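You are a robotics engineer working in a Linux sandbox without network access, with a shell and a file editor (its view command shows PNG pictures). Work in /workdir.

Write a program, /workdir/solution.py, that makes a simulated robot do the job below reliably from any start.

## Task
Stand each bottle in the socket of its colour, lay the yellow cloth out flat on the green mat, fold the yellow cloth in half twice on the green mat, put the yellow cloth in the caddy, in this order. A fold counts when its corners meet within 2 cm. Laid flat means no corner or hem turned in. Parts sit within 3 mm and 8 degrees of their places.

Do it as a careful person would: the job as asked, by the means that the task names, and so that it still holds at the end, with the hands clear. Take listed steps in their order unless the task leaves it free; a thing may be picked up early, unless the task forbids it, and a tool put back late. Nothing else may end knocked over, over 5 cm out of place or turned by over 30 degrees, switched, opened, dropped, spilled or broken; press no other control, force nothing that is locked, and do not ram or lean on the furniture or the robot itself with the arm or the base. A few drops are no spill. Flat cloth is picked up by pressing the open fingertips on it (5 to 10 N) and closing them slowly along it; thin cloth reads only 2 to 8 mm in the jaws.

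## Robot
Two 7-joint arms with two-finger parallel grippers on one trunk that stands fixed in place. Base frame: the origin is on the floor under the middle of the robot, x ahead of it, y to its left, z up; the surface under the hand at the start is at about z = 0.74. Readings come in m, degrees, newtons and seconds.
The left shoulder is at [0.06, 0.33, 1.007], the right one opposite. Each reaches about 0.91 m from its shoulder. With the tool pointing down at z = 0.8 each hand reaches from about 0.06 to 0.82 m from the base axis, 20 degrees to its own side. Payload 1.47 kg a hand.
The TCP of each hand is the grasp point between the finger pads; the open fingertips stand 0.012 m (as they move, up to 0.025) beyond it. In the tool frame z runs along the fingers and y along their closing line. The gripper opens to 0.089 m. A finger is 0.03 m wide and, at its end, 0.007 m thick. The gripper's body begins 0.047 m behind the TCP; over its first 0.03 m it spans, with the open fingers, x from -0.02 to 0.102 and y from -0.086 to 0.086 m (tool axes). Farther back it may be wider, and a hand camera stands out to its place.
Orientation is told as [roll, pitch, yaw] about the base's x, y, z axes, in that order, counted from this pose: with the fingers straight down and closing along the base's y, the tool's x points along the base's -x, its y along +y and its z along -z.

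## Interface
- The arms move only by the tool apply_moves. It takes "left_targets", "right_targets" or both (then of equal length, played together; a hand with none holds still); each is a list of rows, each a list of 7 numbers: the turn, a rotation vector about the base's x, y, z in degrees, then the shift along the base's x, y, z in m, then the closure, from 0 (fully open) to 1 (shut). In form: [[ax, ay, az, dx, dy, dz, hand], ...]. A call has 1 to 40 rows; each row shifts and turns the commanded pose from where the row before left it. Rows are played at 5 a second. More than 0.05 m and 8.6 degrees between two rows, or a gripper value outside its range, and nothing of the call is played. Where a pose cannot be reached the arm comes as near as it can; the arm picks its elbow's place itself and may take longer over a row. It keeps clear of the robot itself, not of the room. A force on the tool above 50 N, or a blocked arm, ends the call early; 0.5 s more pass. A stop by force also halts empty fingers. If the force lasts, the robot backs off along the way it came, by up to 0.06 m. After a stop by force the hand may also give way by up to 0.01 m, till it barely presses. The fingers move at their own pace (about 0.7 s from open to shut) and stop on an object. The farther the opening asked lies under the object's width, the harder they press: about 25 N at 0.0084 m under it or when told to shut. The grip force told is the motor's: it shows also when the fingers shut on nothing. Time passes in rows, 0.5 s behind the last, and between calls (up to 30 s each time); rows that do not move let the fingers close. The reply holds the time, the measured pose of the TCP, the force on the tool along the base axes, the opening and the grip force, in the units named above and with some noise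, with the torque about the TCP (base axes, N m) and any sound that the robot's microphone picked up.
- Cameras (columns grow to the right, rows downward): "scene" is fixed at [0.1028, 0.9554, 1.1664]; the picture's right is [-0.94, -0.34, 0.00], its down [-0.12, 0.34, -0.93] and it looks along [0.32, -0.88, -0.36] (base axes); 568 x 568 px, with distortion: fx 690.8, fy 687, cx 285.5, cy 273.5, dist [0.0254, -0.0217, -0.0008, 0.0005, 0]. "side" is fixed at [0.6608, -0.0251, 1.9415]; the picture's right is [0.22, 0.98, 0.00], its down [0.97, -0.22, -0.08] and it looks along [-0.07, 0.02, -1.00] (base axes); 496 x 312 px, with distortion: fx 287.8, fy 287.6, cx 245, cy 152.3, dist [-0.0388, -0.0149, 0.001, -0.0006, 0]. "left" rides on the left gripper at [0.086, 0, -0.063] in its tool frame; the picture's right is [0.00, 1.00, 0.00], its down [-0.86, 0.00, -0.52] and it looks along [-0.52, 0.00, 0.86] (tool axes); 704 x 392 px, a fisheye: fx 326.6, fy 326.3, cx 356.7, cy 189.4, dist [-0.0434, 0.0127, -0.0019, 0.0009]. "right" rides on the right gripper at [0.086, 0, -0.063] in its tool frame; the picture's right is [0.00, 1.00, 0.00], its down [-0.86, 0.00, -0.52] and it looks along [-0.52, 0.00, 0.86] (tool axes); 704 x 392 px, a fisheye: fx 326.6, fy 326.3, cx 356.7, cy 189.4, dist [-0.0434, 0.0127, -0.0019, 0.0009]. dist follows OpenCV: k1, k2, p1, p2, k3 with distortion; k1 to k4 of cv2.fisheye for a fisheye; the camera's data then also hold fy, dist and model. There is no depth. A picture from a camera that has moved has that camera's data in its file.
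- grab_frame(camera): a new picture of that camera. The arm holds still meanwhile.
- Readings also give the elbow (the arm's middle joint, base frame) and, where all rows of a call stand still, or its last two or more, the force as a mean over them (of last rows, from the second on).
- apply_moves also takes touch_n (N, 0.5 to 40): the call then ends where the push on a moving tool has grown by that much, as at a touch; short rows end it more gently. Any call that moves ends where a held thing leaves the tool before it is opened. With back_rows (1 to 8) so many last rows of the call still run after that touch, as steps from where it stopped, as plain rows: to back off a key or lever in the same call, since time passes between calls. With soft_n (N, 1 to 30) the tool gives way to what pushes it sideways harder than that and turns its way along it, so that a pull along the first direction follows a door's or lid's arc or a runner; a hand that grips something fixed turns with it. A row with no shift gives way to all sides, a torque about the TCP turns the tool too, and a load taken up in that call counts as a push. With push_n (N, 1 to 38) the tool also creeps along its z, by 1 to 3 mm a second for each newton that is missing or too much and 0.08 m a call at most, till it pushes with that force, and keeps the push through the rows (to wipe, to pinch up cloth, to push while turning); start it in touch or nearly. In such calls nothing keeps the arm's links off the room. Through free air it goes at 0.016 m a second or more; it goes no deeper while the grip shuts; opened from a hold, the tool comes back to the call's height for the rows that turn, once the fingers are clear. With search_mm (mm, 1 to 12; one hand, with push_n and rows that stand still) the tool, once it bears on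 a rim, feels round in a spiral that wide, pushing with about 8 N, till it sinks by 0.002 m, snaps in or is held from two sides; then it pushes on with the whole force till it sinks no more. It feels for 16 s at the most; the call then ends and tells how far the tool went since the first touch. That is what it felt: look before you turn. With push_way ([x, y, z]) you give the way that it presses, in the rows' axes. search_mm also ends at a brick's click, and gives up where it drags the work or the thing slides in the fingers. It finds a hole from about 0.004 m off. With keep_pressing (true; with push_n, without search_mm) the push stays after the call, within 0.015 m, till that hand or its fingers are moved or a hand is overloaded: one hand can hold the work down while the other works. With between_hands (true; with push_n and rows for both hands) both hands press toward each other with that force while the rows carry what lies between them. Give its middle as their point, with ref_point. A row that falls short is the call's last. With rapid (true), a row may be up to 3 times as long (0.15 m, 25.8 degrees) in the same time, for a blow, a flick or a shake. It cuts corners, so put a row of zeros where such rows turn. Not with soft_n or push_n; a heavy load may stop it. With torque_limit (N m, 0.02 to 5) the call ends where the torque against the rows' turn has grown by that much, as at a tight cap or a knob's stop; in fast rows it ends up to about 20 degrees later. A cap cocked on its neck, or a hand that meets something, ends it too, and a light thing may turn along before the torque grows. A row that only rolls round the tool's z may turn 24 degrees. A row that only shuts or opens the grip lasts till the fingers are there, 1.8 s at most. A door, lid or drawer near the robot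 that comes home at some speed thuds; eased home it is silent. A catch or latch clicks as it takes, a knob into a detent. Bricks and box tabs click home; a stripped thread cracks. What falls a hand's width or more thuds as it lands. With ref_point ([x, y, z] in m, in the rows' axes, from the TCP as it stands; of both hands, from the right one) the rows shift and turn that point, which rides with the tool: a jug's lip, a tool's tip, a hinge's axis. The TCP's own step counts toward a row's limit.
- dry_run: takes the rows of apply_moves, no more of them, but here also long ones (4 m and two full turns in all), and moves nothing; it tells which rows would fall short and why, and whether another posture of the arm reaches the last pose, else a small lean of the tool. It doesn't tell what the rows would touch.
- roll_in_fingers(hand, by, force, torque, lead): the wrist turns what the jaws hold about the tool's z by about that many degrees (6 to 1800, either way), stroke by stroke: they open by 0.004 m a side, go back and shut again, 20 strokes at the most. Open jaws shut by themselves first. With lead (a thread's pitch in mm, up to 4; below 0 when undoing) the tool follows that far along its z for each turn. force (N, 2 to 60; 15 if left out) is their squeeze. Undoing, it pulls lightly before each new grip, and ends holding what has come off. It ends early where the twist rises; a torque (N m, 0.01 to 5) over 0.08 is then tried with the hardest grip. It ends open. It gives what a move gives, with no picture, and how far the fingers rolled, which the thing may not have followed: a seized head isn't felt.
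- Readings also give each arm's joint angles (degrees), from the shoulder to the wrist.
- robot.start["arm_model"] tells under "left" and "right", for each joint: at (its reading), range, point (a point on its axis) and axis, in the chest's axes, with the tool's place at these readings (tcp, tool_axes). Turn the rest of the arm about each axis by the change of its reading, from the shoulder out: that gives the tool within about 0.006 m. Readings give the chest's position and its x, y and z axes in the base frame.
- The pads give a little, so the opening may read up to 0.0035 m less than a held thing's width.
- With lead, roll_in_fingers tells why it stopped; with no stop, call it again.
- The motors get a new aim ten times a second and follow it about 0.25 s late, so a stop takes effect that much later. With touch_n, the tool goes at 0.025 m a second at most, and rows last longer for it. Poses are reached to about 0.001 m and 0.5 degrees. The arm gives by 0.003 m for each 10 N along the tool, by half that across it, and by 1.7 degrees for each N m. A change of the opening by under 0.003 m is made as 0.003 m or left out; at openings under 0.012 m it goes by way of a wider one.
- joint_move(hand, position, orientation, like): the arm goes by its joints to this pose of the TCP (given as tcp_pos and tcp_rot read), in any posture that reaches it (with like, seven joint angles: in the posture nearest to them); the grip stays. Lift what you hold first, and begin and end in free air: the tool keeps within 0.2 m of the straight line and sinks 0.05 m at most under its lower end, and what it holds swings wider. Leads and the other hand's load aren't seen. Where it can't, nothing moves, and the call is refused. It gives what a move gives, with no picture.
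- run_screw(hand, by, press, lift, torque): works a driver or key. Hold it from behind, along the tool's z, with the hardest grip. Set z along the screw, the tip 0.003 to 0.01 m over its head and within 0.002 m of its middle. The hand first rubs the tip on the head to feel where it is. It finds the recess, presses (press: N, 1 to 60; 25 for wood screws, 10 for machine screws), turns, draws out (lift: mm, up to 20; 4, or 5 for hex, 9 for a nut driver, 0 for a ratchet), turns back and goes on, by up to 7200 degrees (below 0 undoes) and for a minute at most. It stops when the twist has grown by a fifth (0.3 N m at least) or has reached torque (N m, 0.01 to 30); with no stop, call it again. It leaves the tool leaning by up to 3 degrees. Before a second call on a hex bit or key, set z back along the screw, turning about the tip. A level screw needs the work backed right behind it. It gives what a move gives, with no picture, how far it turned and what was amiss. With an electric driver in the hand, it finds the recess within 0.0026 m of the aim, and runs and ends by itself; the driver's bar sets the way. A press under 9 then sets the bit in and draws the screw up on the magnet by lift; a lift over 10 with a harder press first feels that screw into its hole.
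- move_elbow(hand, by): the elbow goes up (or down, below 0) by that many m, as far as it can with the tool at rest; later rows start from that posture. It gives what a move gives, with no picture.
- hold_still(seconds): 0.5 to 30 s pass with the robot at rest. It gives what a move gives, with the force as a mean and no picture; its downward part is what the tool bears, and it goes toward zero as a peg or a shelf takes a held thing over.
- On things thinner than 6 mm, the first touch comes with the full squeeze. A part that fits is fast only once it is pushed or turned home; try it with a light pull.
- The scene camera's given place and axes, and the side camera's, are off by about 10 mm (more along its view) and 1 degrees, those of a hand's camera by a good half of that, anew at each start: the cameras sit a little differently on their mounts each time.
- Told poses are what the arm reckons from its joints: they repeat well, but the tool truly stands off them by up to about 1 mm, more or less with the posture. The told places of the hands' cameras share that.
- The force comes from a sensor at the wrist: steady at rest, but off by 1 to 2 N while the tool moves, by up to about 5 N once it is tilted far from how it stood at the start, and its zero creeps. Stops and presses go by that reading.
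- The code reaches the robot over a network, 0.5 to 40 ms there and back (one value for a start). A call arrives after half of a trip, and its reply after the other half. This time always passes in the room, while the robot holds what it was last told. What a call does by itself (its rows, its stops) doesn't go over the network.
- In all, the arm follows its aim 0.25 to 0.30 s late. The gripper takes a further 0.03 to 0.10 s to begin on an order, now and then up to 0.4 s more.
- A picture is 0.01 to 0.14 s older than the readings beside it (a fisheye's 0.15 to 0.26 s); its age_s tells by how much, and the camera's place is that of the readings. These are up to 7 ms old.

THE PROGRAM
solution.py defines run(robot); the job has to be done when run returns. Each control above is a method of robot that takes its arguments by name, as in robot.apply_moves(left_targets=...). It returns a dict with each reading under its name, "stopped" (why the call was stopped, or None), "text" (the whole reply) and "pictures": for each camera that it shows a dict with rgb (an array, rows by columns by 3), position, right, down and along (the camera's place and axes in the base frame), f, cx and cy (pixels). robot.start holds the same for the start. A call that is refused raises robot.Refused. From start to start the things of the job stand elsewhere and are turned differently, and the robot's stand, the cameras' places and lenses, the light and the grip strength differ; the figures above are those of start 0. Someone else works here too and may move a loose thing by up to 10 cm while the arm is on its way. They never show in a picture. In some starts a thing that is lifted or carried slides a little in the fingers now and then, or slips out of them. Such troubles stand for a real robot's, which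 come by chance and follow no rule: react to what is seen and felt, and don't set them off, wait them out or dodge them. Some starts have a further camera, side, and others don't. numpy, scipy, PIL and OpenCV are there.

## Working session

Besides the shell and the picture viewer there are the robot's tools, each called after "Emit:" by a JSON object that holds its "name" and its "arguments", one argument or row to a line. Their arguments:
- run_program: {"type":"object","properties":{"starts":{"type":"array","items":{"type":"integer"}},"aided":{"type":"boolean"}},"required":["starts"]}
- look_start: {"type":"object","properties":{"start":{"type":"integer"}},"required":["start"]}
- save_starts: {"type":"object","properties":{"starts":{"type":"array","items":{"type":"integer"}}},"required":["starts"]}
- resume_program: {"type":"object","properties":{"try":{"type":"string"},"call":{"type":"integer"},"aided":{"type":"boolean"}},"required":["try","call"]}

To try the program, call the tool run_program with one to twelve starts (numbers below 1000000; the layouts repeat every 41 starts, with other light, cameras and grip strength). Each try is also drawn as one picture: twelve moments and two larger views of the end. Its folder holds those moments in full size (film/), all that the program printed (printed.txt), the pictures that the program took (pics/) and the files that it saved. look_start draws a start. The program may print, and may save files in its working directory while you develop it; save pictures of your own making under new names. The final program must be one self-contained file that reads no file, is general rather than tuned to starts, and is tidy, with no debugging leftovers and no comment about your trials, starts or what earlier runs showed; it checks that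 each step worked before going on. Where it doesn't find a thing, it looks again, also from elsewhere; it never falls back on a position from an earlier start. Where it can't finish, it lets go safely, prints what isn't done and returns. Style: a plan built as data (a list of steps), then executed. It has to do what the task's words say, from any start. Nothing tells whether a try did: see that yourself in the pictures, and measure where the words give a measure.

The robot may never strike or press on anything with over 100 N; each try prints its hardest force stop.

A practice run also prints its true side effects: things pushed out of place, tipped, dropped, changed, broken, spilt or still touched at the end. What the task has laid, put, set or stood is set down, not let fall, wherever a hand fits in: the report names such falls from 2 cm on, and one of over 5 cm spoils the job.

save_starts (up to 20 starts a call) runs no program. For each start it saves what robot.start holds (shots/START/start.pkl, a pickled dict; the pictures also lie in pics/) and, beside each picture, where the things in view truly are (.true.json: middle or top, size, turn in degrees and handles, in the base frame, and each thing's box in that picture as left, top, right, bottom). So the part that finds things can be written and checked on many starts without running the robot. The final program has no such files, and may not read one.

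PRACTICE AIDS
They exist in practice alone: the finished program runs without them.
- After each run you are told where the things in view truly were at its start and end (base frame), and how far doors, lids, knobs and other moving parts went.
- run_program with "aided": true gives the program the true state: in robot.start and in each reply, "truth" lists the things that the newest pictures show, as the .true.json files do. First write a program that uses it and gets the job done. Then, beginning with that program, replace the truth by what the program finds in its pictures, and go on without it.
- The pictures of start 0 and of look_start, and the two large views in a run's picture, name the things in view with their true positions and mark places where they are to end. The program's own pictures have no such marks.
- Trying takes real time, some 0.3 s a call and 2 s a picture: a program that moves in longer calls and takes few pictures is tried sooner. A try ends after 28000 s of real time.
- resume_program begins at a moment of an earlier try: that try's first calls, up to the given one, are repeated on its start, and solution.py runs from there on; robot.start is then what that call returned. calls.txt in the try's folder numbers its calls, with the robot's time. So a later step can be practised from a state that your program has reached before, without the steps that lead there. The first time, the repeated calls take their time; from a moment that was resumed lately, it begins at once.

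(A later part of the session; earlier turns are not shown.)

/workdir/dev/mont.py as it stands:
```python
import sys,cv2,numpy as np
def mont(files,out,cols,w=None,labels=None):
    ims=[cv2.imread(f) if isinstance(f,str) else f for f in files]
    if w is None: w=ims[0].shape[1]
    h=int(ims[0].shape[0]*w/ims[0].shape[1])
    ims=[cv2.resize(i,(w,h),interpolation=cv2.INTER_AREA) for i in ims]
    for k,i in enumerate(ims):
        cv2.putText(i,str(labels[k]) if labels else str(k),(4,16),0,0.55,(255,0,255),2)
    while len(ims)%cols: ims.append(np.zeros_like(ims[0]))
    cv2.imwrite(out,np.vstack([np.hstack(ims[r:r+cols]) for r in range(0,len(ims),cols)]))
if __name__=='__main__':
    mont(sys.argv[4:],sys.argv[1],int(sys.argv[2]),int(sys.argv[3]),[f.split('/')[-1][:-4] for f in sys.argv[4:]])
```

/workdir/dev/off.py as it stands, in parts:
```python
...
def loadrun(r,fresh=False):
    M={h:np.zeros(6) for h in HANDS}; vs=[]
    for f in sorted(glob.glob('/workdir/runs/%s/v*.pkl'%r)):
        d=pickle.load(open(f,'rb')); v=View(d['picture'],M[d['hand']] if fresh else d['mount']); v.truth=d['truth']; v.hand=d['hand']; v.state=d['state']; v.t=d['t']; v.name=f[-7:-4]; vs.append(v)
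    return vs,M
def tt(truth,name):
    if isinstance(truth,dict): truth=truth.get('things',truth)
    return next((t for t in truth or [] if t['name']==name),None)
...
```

View /workdir/dev/m1.png

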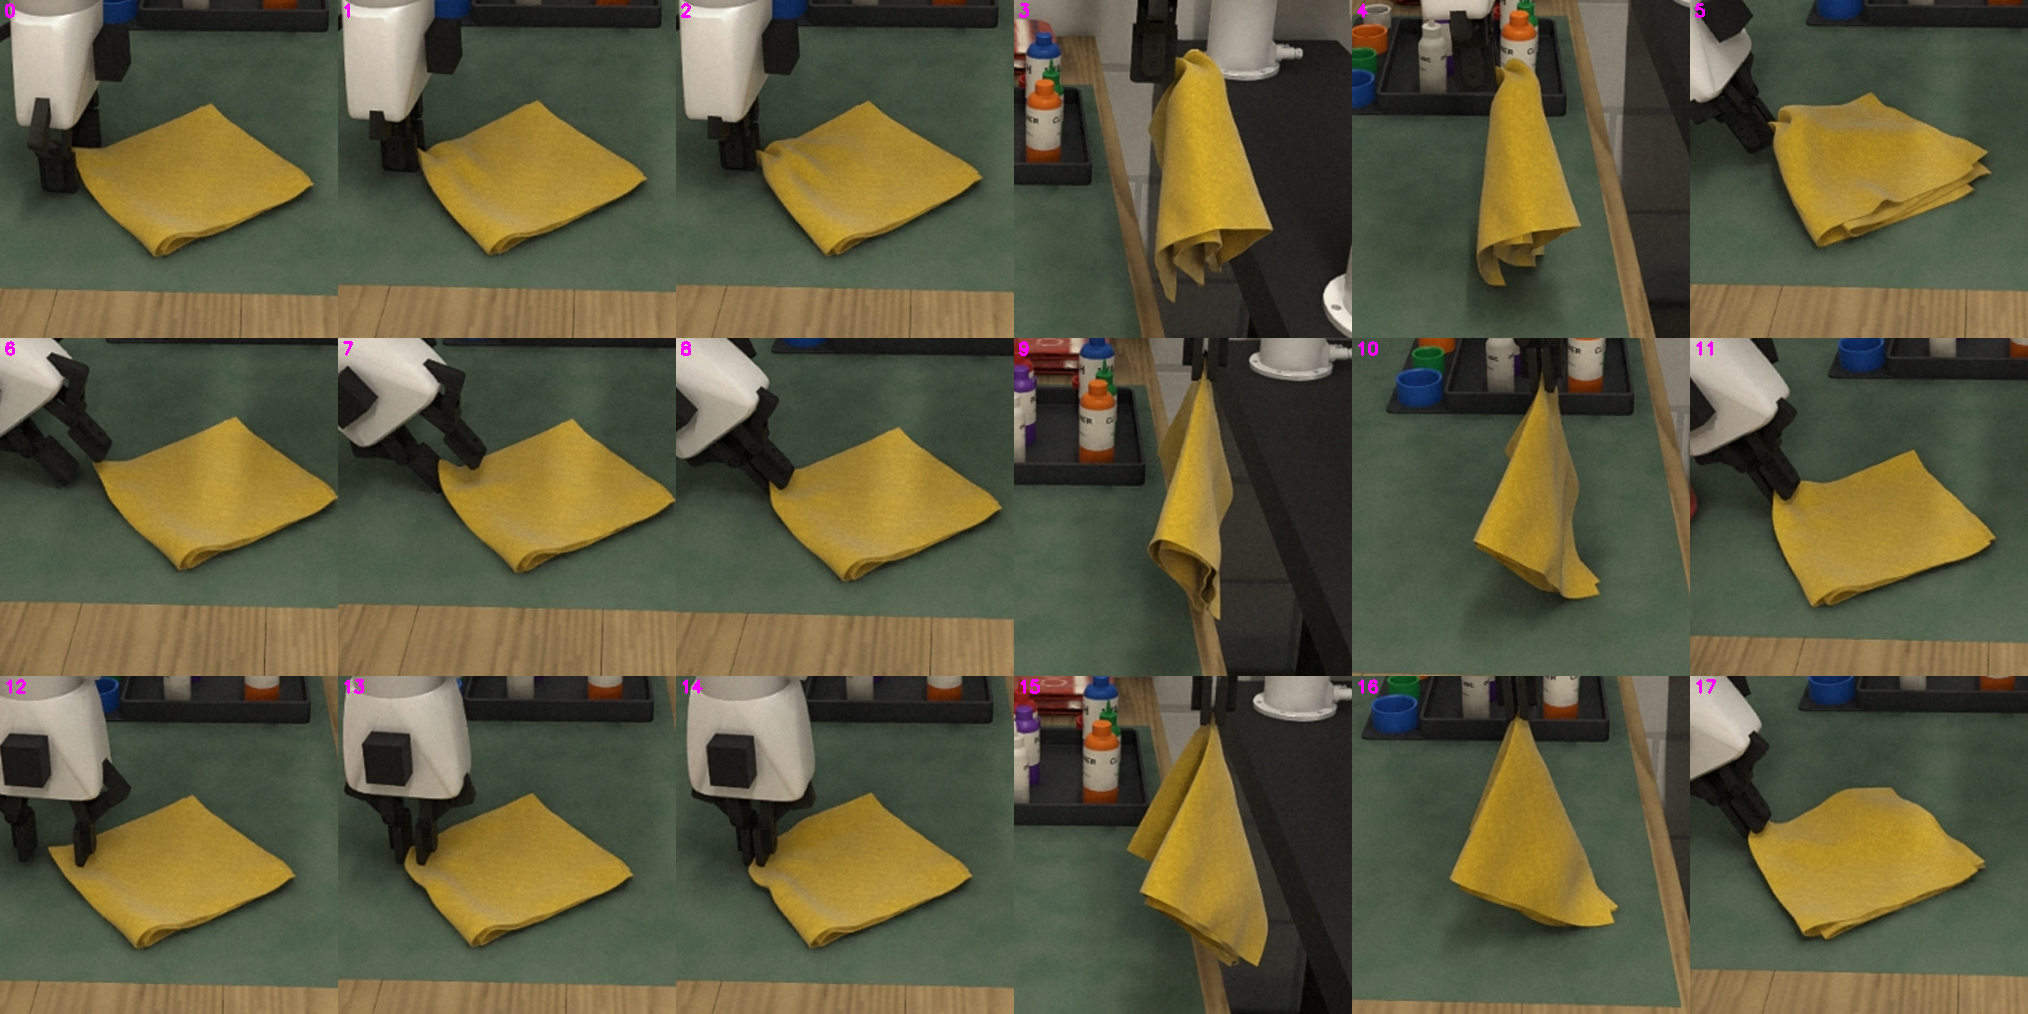

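```bash
cd /workdir/dev; python3 - <<'E'
from off import *
vs,M=loadrun('055_start101'); last=None
for v in vs:
    t=tt(v.truth,'caddy')
    if t:
        c=(t['top'][:2],t.get('turned',t.get('turn')))
        if c!=last: print(v.name,v.t,c, list(t.keys()) if last is None else '')
        last=c
E
grep -n -B6 -A3 'forearm' ../runs/055_start117/log.txt | cut -c1-330 | head -24; echo; grep -B16 'purple bottle slid' ../runs/055_start105/log.txt | cut -c1-150 | sed 's/ b\[.*p\[[^]]*\]//'
```

```text
001 6.0 ([0.375, -0.141], None) ['name', 'top', 'size', 'yaw']
016 146.8 ([0.314, -0.087], None) 
035 362.2 ([0.318, -0.143], None) 
065 653.5 ([0.376, -0.141], None) 
213-   . n5 t455.3 r5 l[0.5164, 0.4398, 0.844] y90 l[-40.0, -0.0] F[0.8, -1.5, 1.0] g24.5 b[0.29 1.19] p[0.29 1.19] r[0.5105, 0.1609, 0.8406] y-90 l[-25.0, 17.0] F[0.2, -0.6, -1.0] g24.5 b[-0.27  1.01] p[-0.26  1.  ] 
214-   . n3 t456.4 r1 l[0.5161, 0.4396, 0.9405] y90 l[-40.0, -0.0] F[0.8, -1.3, 0.7] g24.5 b[0.29 1.21] p[0.29 1.2 ] r[0.5101, 0.1604, 0.9398] y-90 l[-22.0, 20.0] F[0.3, -0.6, -1.1] g24.5 b[-0.27  1.05] p[-0.27  1.05] 
215-   . n17 t460.4 r4 l[0.4066, 0.4801, 1.0597] y180 l[22.0, -0.0] F[0.3, 0.5, 0.2] g15.7 b[0.18 1.27] p[0.18 1.27] r[0.4059, 0.1406, 1.0596] y-180 l[22.0, 0.0] F[0.3, -0.5, 0.9] g15.1 b[-0.29  1.26] p[-0.29  1.26] 
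216-# look 36 fold_first A0.53 box 157 160 316 318 f5 |0.52 z 7 1 1 7 d 6 6 t460
217-== fold_second call? 460.4
218-   . tuck right [18.0, 15.0, 50.0, 89.0, -33.0, 74.0, 74.0] [6.0, 22.0, 70.0, 88.0, -43.0, 79.0, 80.0] [[0.18, -0.27, 1.27], [0.27, -0.29, 1.24]] t462.0 r2 
219:   . n13 t464.7 r3 r[0.3548, -0.0111, 1.0395] y-180 l[15.0, 1.0] F[-0.1, -0.7, 0.8] g54.4 b[-0.45  1.23] p[-0.64  1.07]  the right forearm leant on something, up to 48 N stopped in row 7 (right hand): the arm was blocked (forearm on something outside); the commanded pos
220:# TROUBLE fold_second stopped in row 7 (right hand): the arm was blocked (forearm on somethi t464
221:Trouble at 'fold the cloth in half again': stopped in row 7 (right hand): the arm was blocked (forearm on something outside); the commanded pose is now the measured one
222-   . tuck right [-58.0, 34.0, 128.0, 120.0, -41.0, 80.0, 80.0] [-48.0, 40.0, 125.0, 117.0, -47.0, 86.0, 84.0] [[0.2, -0.42, 1.25], [0.28, -0.43, 1.2]] t466.8 r2 stopped (right hand): the arm was blocked; the commanded pose is now the measured one
223-   . n7 t468.7 r2 l[0.4204, 0.4764, 1.0595] y180 l[22.0, -0.0] F[0.2, 0.2, -0.1] g15.7 b[0.19 1.28] p[0.19 1.28] r[0.4171, 0.1445, 1.071] y-179 l[23.0, 1.0] F[0.3, -0.2, 0.9] g14.0 b[-0.28  1.21] p[-0.28  1.22] 
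224-# look 38 fold_second A0.53 box 158 160 315 317 f7 |0.52 z 7 1 1 7 d 314 xy 314 t468

   . n7 t58.1 r2 r[0.4916, 0.1061, 0.8278] y-135 l[-0.0, 0.0] F[0.0, 0.3, -1.2] g42.8 
   . n7 t60.0 r2 r[0.5182, 0.1235, 0.8283] y-135 l[0.0, -0.0] F[0.1, 0.5, -1.2] g42.8 
   . n7 t62.1 r2 r[0.5446, 0.1419, 0.8279] y-135 l[-0.0, -0.0] F[-0.1, 0.2, -1.1] g42.8 
   . n10 t64.9 r3 r[0.5443, 0.1418, 0.794] y-135 l[-0.0, 0.0] F[0.0, 0.1, 0.5] g42.8 TOUCH
   . n3 t66.2 r2 r[0.5443, 0.1418, 0.794] y-135 l[-0.0, 0.0] F[-0.1, 0.2, 0.2] g58.0 
   . n8 t68.3 r1 r[0.5449, 0.142, 0.8848] y-135 l[-0.0, 0.0] F[0.1, 0.2, 0.3] g58.0 
== stand_bottle call? 68.3
   . n7 t70.5 r2 r[0.4406, -0.009, 0.8852] y-120 l[0.0, 0.0] F[-0.2, 0.3, 0.1] g52.0 
   . n11 t75.2 r3 r[0.4422, -0.0106, 0.7827] y-120 l[-0.0, 0.0] F[-0.2, 0.2, 0.4] g52.0 
   . n1 t76.3 r1 r[0.4418, -0.0103, 0.7827] y-120 l[-0.0, 0.0] F[-0.7, 1.0, 0.8] g36.4 
   . n3 t77.6 r2 r[0.4421, -0.0095, 0.8187] y-120 l[-0.0, -0.0] F[-0.4, 0.4, 2.0] g36.4 
   . n7 t78.5 r1 r[0.442, -0.0096, 0.819] y-120 l[-0.0, -0.0] F[-0.1, -0.2, 0.8] g36.4 TOUCH
   . n1 t79.2 r1 r[0.4421, -0.0097, 0.8203] y-120 l[0.0, 0.0] F[0.0, 0.3, -0.8] g36.4 
   . n11 t80.3 r1 r[0.4423, -0.009, 0.8188] y-120 l[0.0, -0.0] F[-0.1, 0.2, 0.6] g36.4 TOUCH
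   . n3 t81.8 r1 r[0.4424, -0.009, 0.8188] y-120 l[0.0, -0.0] F[-0.1, 0.3, 0.0] g51.6 
   . n7 t83.8 r2 r[0.4423, -0.0096, 0.8847] y-120 l[-0.0, 0.0] F[0.0, 0.2, 0.3] g51.6 
# TROUBLE stand_bottle the purple bottle slid in the fingers t83
Trouble at 'stand each bottle in its socket': the purple bottle slid in the fingers
   . n2 t84.7 r1 r[0.4422, -0.01, 0.9404] y-120 l[0.0, 0.0] F[0.4, 0.0, -0.1] g51.6 
== stand_bottle call? 84.7
   . n4 t86.2 r1 r[0.4411, -0.0114, 0.8842] y-120 l[-0.0, 0.0] F[0.0, 0.3, 0.0] g51.6 
   . n11 t90.8 r4 r[0.4416, -0.012, 0.7832] y-120 l[0.0, -0.0] F[-0.1, 0.4, 0.3] g51.6 
   . n1 t91.8 r2 r[0.4411, -0.0124, 0.7837] y-120 l[0.0, -0.0] F[0.2, 0.7, 0.4] g36.4 
   . n3 t92.9 r1 r[0.4418, -0.0122, 0.8175] y-120 l[0.0, -0.0] F[-0.1, 0.3, -1.2] g36.4 
   . n7 t94.8 r2 r[0.4421, 0.021, 0.818] y-120 l[-0.0, 0.0] F[0.0, 0.5, -1.0] g36.4 
   . n7 t96.8 r2 r[0.4427, 0.0533, 0.8187] y-120 l[0.0, 0.0] F[0.1, 0.2, -0.9] g36.4 
   . n7 t98.7 r3 r[0.443, 0.085, 0.8177] y-120 l[0.0, -0.0] F[0.0, 0.3, -1.0] g36.4 
   . n7 t100.5 r2 r[0.445, 0.1166, 0.8166] y-120 l[0.0, 0.0] F[0.0, 0.1, -0.1] g0.0  stopped in row 7 (right hand): the 
   . n3 t102.0 r1 r[0.4451, 0.117, 0.8171] y-120 l[0.0, 0.0] F[0.0, 0.3, 0.0] g52.0 
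   . n6 t103.7 r2 r[0.4452, 0.1164, 0.8847] y-120 l[0.0, 0.0] F[0.1, 0.1, 0.1] g52.0 
# TROUBLE stand_bottle the purple bottle slid in the fingers t103
Trouble at 'stand each bottle in its socket': the purple bottle slid in the fingers
```

```bash
cd /workdir/dev; wc -l src/*.py; cat src/10_core.py
```

```text
  464 src/10_core.py
  223 src/20_caddy.py
  150 src/25_cloth.py
   97 src/30_job.py
  135 src/40_bottles.py
   77 src/45_room.py
  229 src/50_spread.py
  130 src/60_fold.py
   83 src/70_plan.py
 1588 total
"""Stand the bottles in their sockets, spread the cloth, fold it twice and put it in the caddy."""
from collections import Counter
from contextlib import suppress
from dataclasses import dataclass, field, replace
from itertools import permutations
from typing import Callable

import cv2
import numpy as np
from scipy import ndimage
from scipy.optimize import least_squares
from scipy.spatial.transform import Rotation

TABLE = 0.74
UP = np.array([0.0, 0.0, 1.0])
HANDS = ("left", "right")
SIDE = {"left": 1, "right": -1}
OTHER = {"left": "right", "right": "left"}
SHOULDER = {"left": np.array([0.06, 0.33, 1.007]), "right": np.array([0.06, -0.33, 1.007])}
ELBOW_OUT = {"left": 0.6, "right": 0.40}    # how far to its side each elbow may swing
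ELBOW_LOW = 1.02                            # with the elbow that high the forearm clears the bottles
JOINT_MARGINS = (30, 6, 45, 6, 6, 6, 6)     # how far from its ends each joint is kept
HOVER = 0.145                               # fingertips that high clear every bottle
OPEN = 0.089
TIP = 0.025                                 # from the TCP to the tips of the shut fingers
FINGERS_DOWN = np.diag([-1.0, 1.0, -1.0])


class Trouble(Exception):
    """A step did not come out as it should."""


# ---------------------------------------------------------------- geometry

def vec(*values):
    return np.array(values, float)


def norm(v):
    return np.linalg.norm(v, axis=-1)


def unit(v):
    v = np.asarray(v, float)
    return v / np.maximum(norm(v), 1e-12)[..., None]


def heading(degrees):
    a = np.radians(degrees)
    return np.stack([np.cos(a), np.sin(a)], axis=-1)


def bearing(v):
    return float(np.degrees(np.arctan2(v[1], v[0])))


def across(v):
    """The level vector a quarter turn to the left of v."""
    return np.stack([-v[..., 1], v[..., 0]], axis=-1)


def turned(points, degrees):
    c, s = heading(degrees)
    return np.asarray(points, float) @ np.array([[c, s], [-s, c]])


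def at(xy, height=0.0):
    """Points that far above the table."""
    xy = np.asarray(xy, float)[..., :2]
    return np.concatenate([xy, np.zeros(xy.shape[:-1] + (1,)) + TABLE + height], axis=-1)


def wrap(degrees, middle=0.0):
    return (degrees - middle + 180.0) % 360.0 - 180.0 + middle


def to_segment(points, a, b):
    """Distances of points from the segment a-b."""
    t = np.clip((points - a) @ (b - a) / max((b - a) @ (b - a), 1e-12), 0, 1)
    return norm(points - a - t[..., None] * (b - a))


@dataclass
class Pose:
    """Place of the shut fingertips, turn about the vertical, the level way in which the
    fingers lean (its length in degrees) and the opening (None: as it is)."""
    tip: np.ndarray
    yaw: float
    lean: np.ndarray = field(default_factory=lambda: np.zeros(2))
    gap: float = None

    @classmethod
    def of(cls, tip, turn, near_yaw, gap=None):
        """The pose of a hand turned so from fingers down; its yaw is counted near the one given."""
        along = turn.apply(-UP)
        lean = unit(along[:2]) * np.degrees(np.arccos(np.clip(-along[2], -1, 1)))
        level = Rotation.from_rotvec([-lean[1], lean[0], 0.0], degrees=True) * turn
        return cls(tip, wrap(bearing(level.apply([1.0, 0.0, 0.0])), near_yaw), lean, gap)

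    @property
    def axes(self):
        tilt = Rotation.from_rotvec([self.lean[1], -self.lean[0], 0.0], degrees=True)
        return (tilt * Rotation.from_euler("z", self.yaw, degrees=True)).as_matrix() @ FINGERS_DOWN

    @property
    def tcp(self):
        return self.tip - TIP * self.axes[:, 2]

    def shifted(self, by, **changes):
        return replace(self, tip=self.tip + by, **changes)

    def toward(self, other, t):
        return Pose(self.tip + t * (other.tip - self.tip), self.yaw + t * (other.yaw - self.yaw),
                    self.lean + t * (other.lean - self.lean), self.gap + t * (other.gap - self.gap))


def extension(hand, pose):
    """The distance from the shoulder to the wrist at this pose."""
    along = pose.axes[:, 2]
    flange = pose.tcp - 0.247 * along - SHOULDER[hand]
    way = unit(flange) - 0.2 * UP
    return norm(flange - 0.076 * unit(way - along * (way @ along)))


def slack(hand, pose):
    """How much farther the arm could stretch or fold at this pose."""
    length = extension(hand, pose)
    return min(0.632 - length, length - 0.18)


def reachable(hand, pose):
    """The pose with as little lean, away from the shoulder or toward it, added as the arm needs."""
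    outward = unit(pose.tip[:2] - SHOULDER[hand][:2]) * np.sign(extension(hand, pose) - 0.4)
    for extra in range(60):
        leaning = replace(pose, lean=pose.lean + extra * outward)
        if slack(hand, leaning) > 0:
            break
    return leaning


def gripper_boxes(gap):
    """Boxes that hold one half of the gripper, in the tool's axes."""
    half = (gap or 0.0) / 2
    return np.array([((-0.015, half, -0.030), (0.015, half + 0.011, TIP)),
                     ((-0.016, half, -0.047), (0.016, half + 0.030, -0.030)),
                     ((-0.020, 0.0, -0.130), (0.020, half + 0.048, -0.047)),
                     ((-0.038, 0.0, -0.300), (0.038, 0.055, -0.050)),
                     ((0.0, 0.0, -0.130), (0.105, 0.030, -0.047)),
                     ((-0.062, 0.0, -0.130), (0.0, 0.030, -0.083))])


def gripper_points(pose):
    """Points all over the gripper at this pose."""
    shares = np.moveaxis(np.mgrid[0:1:3j, 0:1:2j, 0:1:4j], 0, -1).reshape(-1, 1, 3)
    low, high = np.moveaxis(gripper_boxes(pose.gap), 1, 0)
    points = (low + shares * (high - low)).reshape(-1, 3)
    return pose.tcp + np.vstack([points, points * (1, -1, 1)]) @ pose.axes.T


def clearance(pose, points):
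    """The least distance between the gripper at this pose and these points."""
    q = (points - pose.tcp) @ pose.axes
    q[:, 1] = abs(q[:, 1])
    boxes = gripper_boxes(pose.gap)
    beyond = np.maximum(boxes[:, 0] - q[:, None], q[:, None] - boxes[:, 1])
    return float((norm(beyond.clip(0)) + beyond.max(axis=2).clip(None, 0)).min(initial=1.0))


def easy_yaw(hand, tip):
    """The yaw at which the last joint stands in the middle of its range."""
    return bearing(tip[:2] - SHOULDER[hand][:2]) + 180.0 * SIDE[hand]


def yaw_fits(hand, pose, margin=15.0):
    return abs(pose.yaw - easy_yaw(hand, pose.tip)) < 180.0 - margin


# ---------------------------------------------------------------- cameras

class View:
    """A picture with its camera. mount corrects the told camera: a turn and a shift in its axes."""

    def __init__(self, picture, mount):
        self.rgb = np.ascontiguousarray(picture["rgb"])
        u, _, vt = np.linalg.svd(np.array([picture[k] for k in ("right", "down", "along")], float).T)
        self.told_axes, self.told_place = u @ vt, np.array(picture["position"], float)
        self.focus = vec(picture["f"], picture.get("fy", picture["f"]))
        self.centre = vec(picture["cx"], picture["cy"])
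        self.dist = np.array(picture["dist"], float)
        self.mount = mount
        hsv = cv2.cvtColor(cv2.GaussianBlur(self.rgb, (0, 0), 0.7).astype(np.float32) / 255, cv2.COLOR_RGB2HSV)
        self.hue, self.sat, self.val = cv2.split(hsv)
        self.mat = (abs(self.hue - 118) < 52) & (self.sat > 0.08) & (self.sat < 0.36) & (self.val > 0.2)
        self.mat_rgb = np.median(self.rgb[self.mat], axis=0) if self.mat.sum() > 2000 else vec(105, 122, 102)
        self.mat_level = self.mat_rgb.max() / 255

    @property
    def axes(self):
        return self.told_axes @ Rotation.from_rotvec(self.mount[:3]).as_matrix()

    @property
    def place(self):
        return self.told_place + self.told_axes @ self.mount[3:]

    def project(self, points):
        q = (np.asarray(points, float) - self.place) @ self.axes
        r = np.hypot(q[..., 0], q[..., 1]) + 1e-12
        t = np.minimum(np.arctan2(r, q[..., 2]), 1.6)
        stretch = t * (1 + t * t * np.polyval(self.dist[::-1], t * t)) / r
        return q[..., :2] * stretch[..., None] * self.focus + self.centre

    def rays(self, pixels):
        n = (np.asarray(pixels, float) - self.centre) / self.focus
        t = seen = np.maximum(norm(n), 1e-9)
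        for _ in range(6):
            t = seen / (1 + t * t * np.polyval(self.dist[::-1], t * t))
        q = np.concatenate([n * (np.sin(t) / seen)[..., None], np.cos(t)[..., None]], axis=-1)
        return q @ self.axes.T

    def hit(self, pixels, height=0.0):
        rays = self.rays(pixels)
        return self.place + rays * ((TABLE + height - self.place[2]) / rays[..., 2])[..., None]

    def inside(self, pixels):
        rows, columns = self.hue.shape
        return ((pixels > 2) & (pixels < (columns - 3, rows - 3))).all(axis=-1) & (norm(pixels - self.centre) < 340)

    def clear(self, pixels):
        """Which pixels lie inside and are not hidden by the hand's own, nearly shut fingers."""
        below = pixels[..., 1] - self.centre[1] - 20
        wedge = (below > 0) & (abs(pixels[..., 0] - self.centre[0]) < 70 + 0.5 * below + 2 * (below - 110).clip(0))
        return self.inside(pixels) & ~wedge

    def tones(self):
        """How much more red and how much less blue than the mat each pixel is."""
        tone = np.log((cv2.GaussianBlur(self.rgb.astype(np.float32), (0, 0), 0.7) + 4) / (self.mat_rgb + 4))
        return tone[..., 0] - tone[..., 1], tone[..., 1] - tone[..., 2]

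    def colour(self, hue):
        """How much each pixel is of that strong hue (None: white), from 0 to 1."""
        if hue is None:
            bright = np.clip((self.val * (1 - self.sat) / self.mat_level - 0.85) / 0.25, 0, 1)
            return bright * np.clip((0.36 - self.sat) / 0.08, 0, 1) * ~self.mat
        width = 7 if 15 < hue < 60 else 15
        near = np.clip((width + 4 - abs(wrap(self.hue - hue))) / 4, 0, 1)
        return near * np.clip((self.sat - (0.58 if 15 < hue < 60 else 0.38)) / 0.08, 0, 1) * (self.val > 0.1)


def sample(image, pixels):
    """The image at these pixels (any shape of at least two axes); 0 outside."""
    if not pixels.size:
        return np.zeros(pixels.shape[:-1] + image.shape[2:])
    grid = pixels.reshape(-1, pixels.shape[-2], 2).astype(np.float32)
    out = cv2.remap(image.astype(np.float32), grid[..., 0], grid[..., 1], cv2.INTER_LINEAR)
    return out.reshape(pixels.shape[:-1] + image.shape[2:])


class Grid:
    """A level raster over the table: rows along x, columns along y."""

    def __init__(self, low, high, cell):
        self.low, self.cell = np.asarray(low, float), cell
        self.shape = tuple(int(n) for n in np.round((np.asarray(high) - self.low) / cell))
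        self.xy = self.low + cell * np.moveaxis(np.indices(self.shape), 0, -1)

    def index(self, xy):
        return (np.asarray(xy)[..., :2] - self.low) / self.cell

    def read(self, image, xy, outside=0.0):
        index = np.moveaxis(self.index(xy), -1, 0)
        values = ndimage.map_coordinates(image.astype(float), index.reshape(2, -1), order=1, cval=outside)
        return values.reshape(index.shape[1:])

    def ring_mean(self, image, inner, outer):
        n = int(outer / self.cell) + 1
        r = self.cell * np.hypot(*np.mgrid[-n:n + 1, -n:n + 1])
        kernel = ((r >= inner) & (r <= outer)).astype(np.float32)
        return cv2.filter2D(image.astype(np.float32), -1, kernel / kernel.sum())

    def peak(self, image):
        index = np.unravel_index(np.argmax(image), self.shape)
        return self.xy[index].copy(), float(image[index])


# ---------------------------------------------------------------- arms

class Chain:
    """An arm's joints, to foresee which postures a way of the hand leads through."""

    def __init__(self, hand, model, chest):
        self.hand = hand
        self.zero, self.range = np.array(model["at"]), np.array(model["range"])
        self.points, self.lines = np.array(model["point"]) + chest, unit(model["axis"])
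        self.tcp, self.axes = np.array(model["tcp"]) + chest, np.array(model["tool_axes"]).T

    def solve(self, angles):
        """The TCP, the tool's axes, the Jacobian, and the places of the elbow and of its housing."""
        turn, shift, points, lines = np.eye(3), np.zeros(3), [], []
        for point, line, angle in zip(self.points, self.lines, np.radians(angles - self.zero)):
            points.append(turn @ point + shift)
            lines.append(turn @ line)
            turn = turn @ cv2.Rodrigues(line * angle)[0]
            shift = points[-1] - turn @ point
        tcp = turn @ self.tcp + shift
        jacobian = np.hstack([np.cross(lines, tcp - np.array(points)), lines]).T
        return tcp, turn @ self.axes, jacobian, np.array([points[3], points[3] - 0.095 * lines[3]])

    def track(self, angles, tcp, axes):
        for _ in range(2):
            here, turn, jacobian, _ = self.solve(angles)
            miss = np.append(tcp - here, cv2.Rodrigues(axes @ turn.T)[0])
            angles = angles + np.degrees(jacobian.T @ np.linalg.solve(jacobian @ jacobian.T + 1e-5 * np.eye(6), miss))
        return angles

    def swivels(self, start):
        """Other postures for the same pose of the tool, that the joints reach with the tool straying and sinking little."""
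        tcp, axes = self.solve(start)[:2]
        mirrored = self.track(wrap(start * vec(1, -1, 1, 1, 1, 1, 1) + vec(180, 0, 180, 0, 0, 0, 0)), tcp, axes)
        ends = [(angles, sign * np.linalg.svd(self.solve(angles)[2])[2][-1]) for angles in (start, mirrored) for sign in (1, -1)]
        for _ in range(24):
            for k, (angles, way) in enumerate(ends):
                free = np.linalg.svd(self.solve(angles)[2])[2][-1]
                way = free * np.sign(free @ way)
                ends[k] = angles, _ = self.track(angles + 12 * way, tcp, axes), way
                strays = np.array([self.solve(start + t * (angles - start))[0] - tcp for t in (0.25, 0.5, 0.75)])
                if norm(strays).max() < 0.09 and -strays[:, 2].min() < max(tcp[2] - TIP - TABLE - HOVER, 0.008):
                    yield angles

    def strains(self, angles, path):
        """For each pose: above 0 where a joint comes to its end, or the elbow too far in, out or down."""
        side = SIDE[self.hand]
        for pose in path:
            angles = self.track(angles, pose.tcp, pose.axes)
            beyond = (np.maximum(angles - self.range[:, 1], self.range[:, 0] - angles) + JOINT_MARGINS).max()
            elbow = self.solve(angles)[3]
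            inward = min(0.17, 0.2 + 0.4 * side * pose.tcp[1]) - side * elbow[0, 1]
            outward = (side * elbow[:, 1]).max() - ELBOW_OUT[self.hand]
            yield max(outward, 0.3 * inward, ELBOW_LOW - elbow[:, 2].min(), 0.001 * beyond)

    def best_posture(self, angles, path):
        """The posture from which the arm gets farthest along the path unstrained (None: this one), and how far."""
        def rate(angles):
            worst = np.maximum.accumulate(list(self.strains(angles, path)))
            return int((worst <= 0).sum()), -worst[min((worst <= 0).sum() + 2, len(path) - 1)]

        best, rating = None, rate(angles)
        if rating[0] < len(path):
            rating = (rating[0], rating[1] + 0.005)
            for other in self.swivels(angles):
                rating, best = max((rating, best), (rate(other), other), key=lambda option: option[0])
                if rating > (len(path), 0.015):
                    break
        return best, rating[0]


def between(start, goal, count):
    goal = replace(goal, gap=start.gap) if goal.gap is None else goal
    return [start.toward(goal, k / count) for k in range(1, count + 1)]


def rows_needed(start, goal, step, turn):
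    swing = np.hypot(goal.yaw - start.yaw, norm(goal.lean - start.lean))
    return max(1, int(np.ceil(max(norm(goal.tip - start.tip) / step, swing / turn))))


class Arms:
    """Moves the hands through poses and takes their pictures."""

    def __init__(self, robot):
        self.robot, self.reply = robot, robot.start
        self.asked_gap = {h: 0.0 if self.reply[h + "_finger_force"] > 2 else min(self.gap(h), OPEN) for h in HANDS}
        self.mount = {h: np.zeros(6) for h in HANDS}
        self.chain = {h: Chain(h, robot.start["arm_model"][h], robot.start["chest position"]) for h in HANDS}

    def angles(self, hand):
        return np.array(self.reply[hand + "_joint angles"])

    def gap(self, hand):
        return self.reply[hand + "_finger_gap"]

    def holds(self, hand):
        return self.asked_gap[hand] == 0 and self.gap(hand) > 0.0005

    def pose(self, hand):
        turn = Rotation.from_euler("xyz", self.reply[hand + "_tcp_rot"], degrees=True)
        tip = np.array(self.reply[hand + "_tcp_pos"]) + TIP * turn.apply(-UP)
        return Pose.of(tip, turn, easy_yaw(hand, tip) + SIDE[hand] * self.angles(hand)[6], self.asked_gap[hand])

    @property
    def touched(self):
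        return "as was asked" in self.reply["text"]

    @property
    def lost(self):
        return "left the tool" in self.reply["text"]

    def play(self, rows, **options):
        """Plays rows (turn, shift, opening) for each hand, until they end or are stopped."""
        count = len(next(iter(rows.values())))
        for first in range(0, count, 40):
            part = {h: r[first:first + 40] for h, r in rows.items()}
            targets = {h + "_targets": [[*map(float, row[:6]), float(np.clip(1 - row[6] / OPEN, 0, 1))] for row in r]
                       for h, r in part.items()}
            self.reply = self.robot.apply_moves(**targets, **options)
            self.asked_gap.update({h: r[-1][6] for h, r in part.items()})
            if self.reply["stopped"]:
                if not (self.touched or self.lost):
                    raise Trouble(self.reply["stopped"])
                return
            if "would meet" in self.reply["text"] or "out of reach" in self.reply["text"]:
                raise Trouble("an arm fell short of its way")

    def paths(self, ways, step, turn):
        """The poses, row by row and all hands in step, from where the hands are through their ways."""
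        ways = {h: w if isinstance(w, list) else [w] for h, w in ways.items()}
        paths = {h: [self.pose(h)] for h in ways}
        for goals in zip(*ways.values()):
            count = max(rows_needed(paths[h][-1], goal, step, turn) for h, goal in zip(ways, goals))
            for h, goal in zip(ways, goals):
                paths[h] += between(paths[h][-1], goal, count)
        return paths

    def follow(self, paths, rest=0, **options):
        rows = {h: [[*Rotation.from_matrix(b.axes @ a.axes.T).as_rotvec(degrees=True), *(b.tcp - a.tcp), b.gap]
                    for a, b in zip(path, path[1:])] for h, path in paths.items()}
        self.play({h: r + [[0] * 6 + [r[-1][6]]] * rest for h, r in rows.items()}, **options)

    def go(self, ways, step=0.04, turn=7.5, **options):
        """Takes each hand through its poses, and rests for so many rows."""
        self.follow(self.paths(ways, step, turn), **options)

    def tuck(self, hand, way):
        """In free air: swings the elbow to where it stays tucked in along that way. Tells for how many rows it does."""
        posture, count = self.chain[hand].best_posture(self.angles(hand), self.paths({hand: way}, 0.05, 12)[hand][1:])
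        if posture is not None:
            self.reply = self.robot.joint_move(hand=hand, position=self.reply[hand + "_tcp_pos"],
                                               orientation=self.reply[hand + "_tcp_rot"], like=posture.tolist())
        return count

    def travel(self, ways, rest=0):
        """go, for empty hands in free air: in as many legs as it takes to keep the elbows tucked in."""
        paths = self.paths(ways, 0.04, 7.5)
        while len(next(iter(paths.values()))) > 1:
            count = max(min(self.tuck(hand, path[1:]) for hand, path in paths.items()), 3)
            last = count + 1 >= len(next(iter(paths.values())))
            self.follow({h: path[:count + 1] for h, path in paths.items()}, rest=rest * last)
            paths = {h: path[count:] for h, path in paths.items()}

    def set_gap(self, hands, gap, rest=0):
        self.play({h: [[0] * 6 + [gap]] * (1 + rest) for h in hands})

    def look(self, hand):
        return View(self.robot.grab_frame(camera=hand)["pictures"][hand], self.mount[hand])

    def viewpoint(self, hand, xy, height, yaw, lean=22.0, gap=OPEN):
        """A pose, the fingers that high, from which the hand's camera looks at xy."""
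        pose = Pose(at(xy, height), yaw, -lean * heading(yaw), gap)
        for _ in range(3):
            leaning = reachable(hand, pose)
            camera = leaning.tcp + leaning.axes @ vec(0.086, 0, -0.063)
            along = leaning.axes @ vec(-0.45, 0, 0.89)
            miss = np.asarray(xy) - (camera + along * (TABLE - camera[2]) / along[2])[:2]
            pose = pose.shifted(np.append(0.7 * miss, 0))
        return reachable(hand, pose)
```

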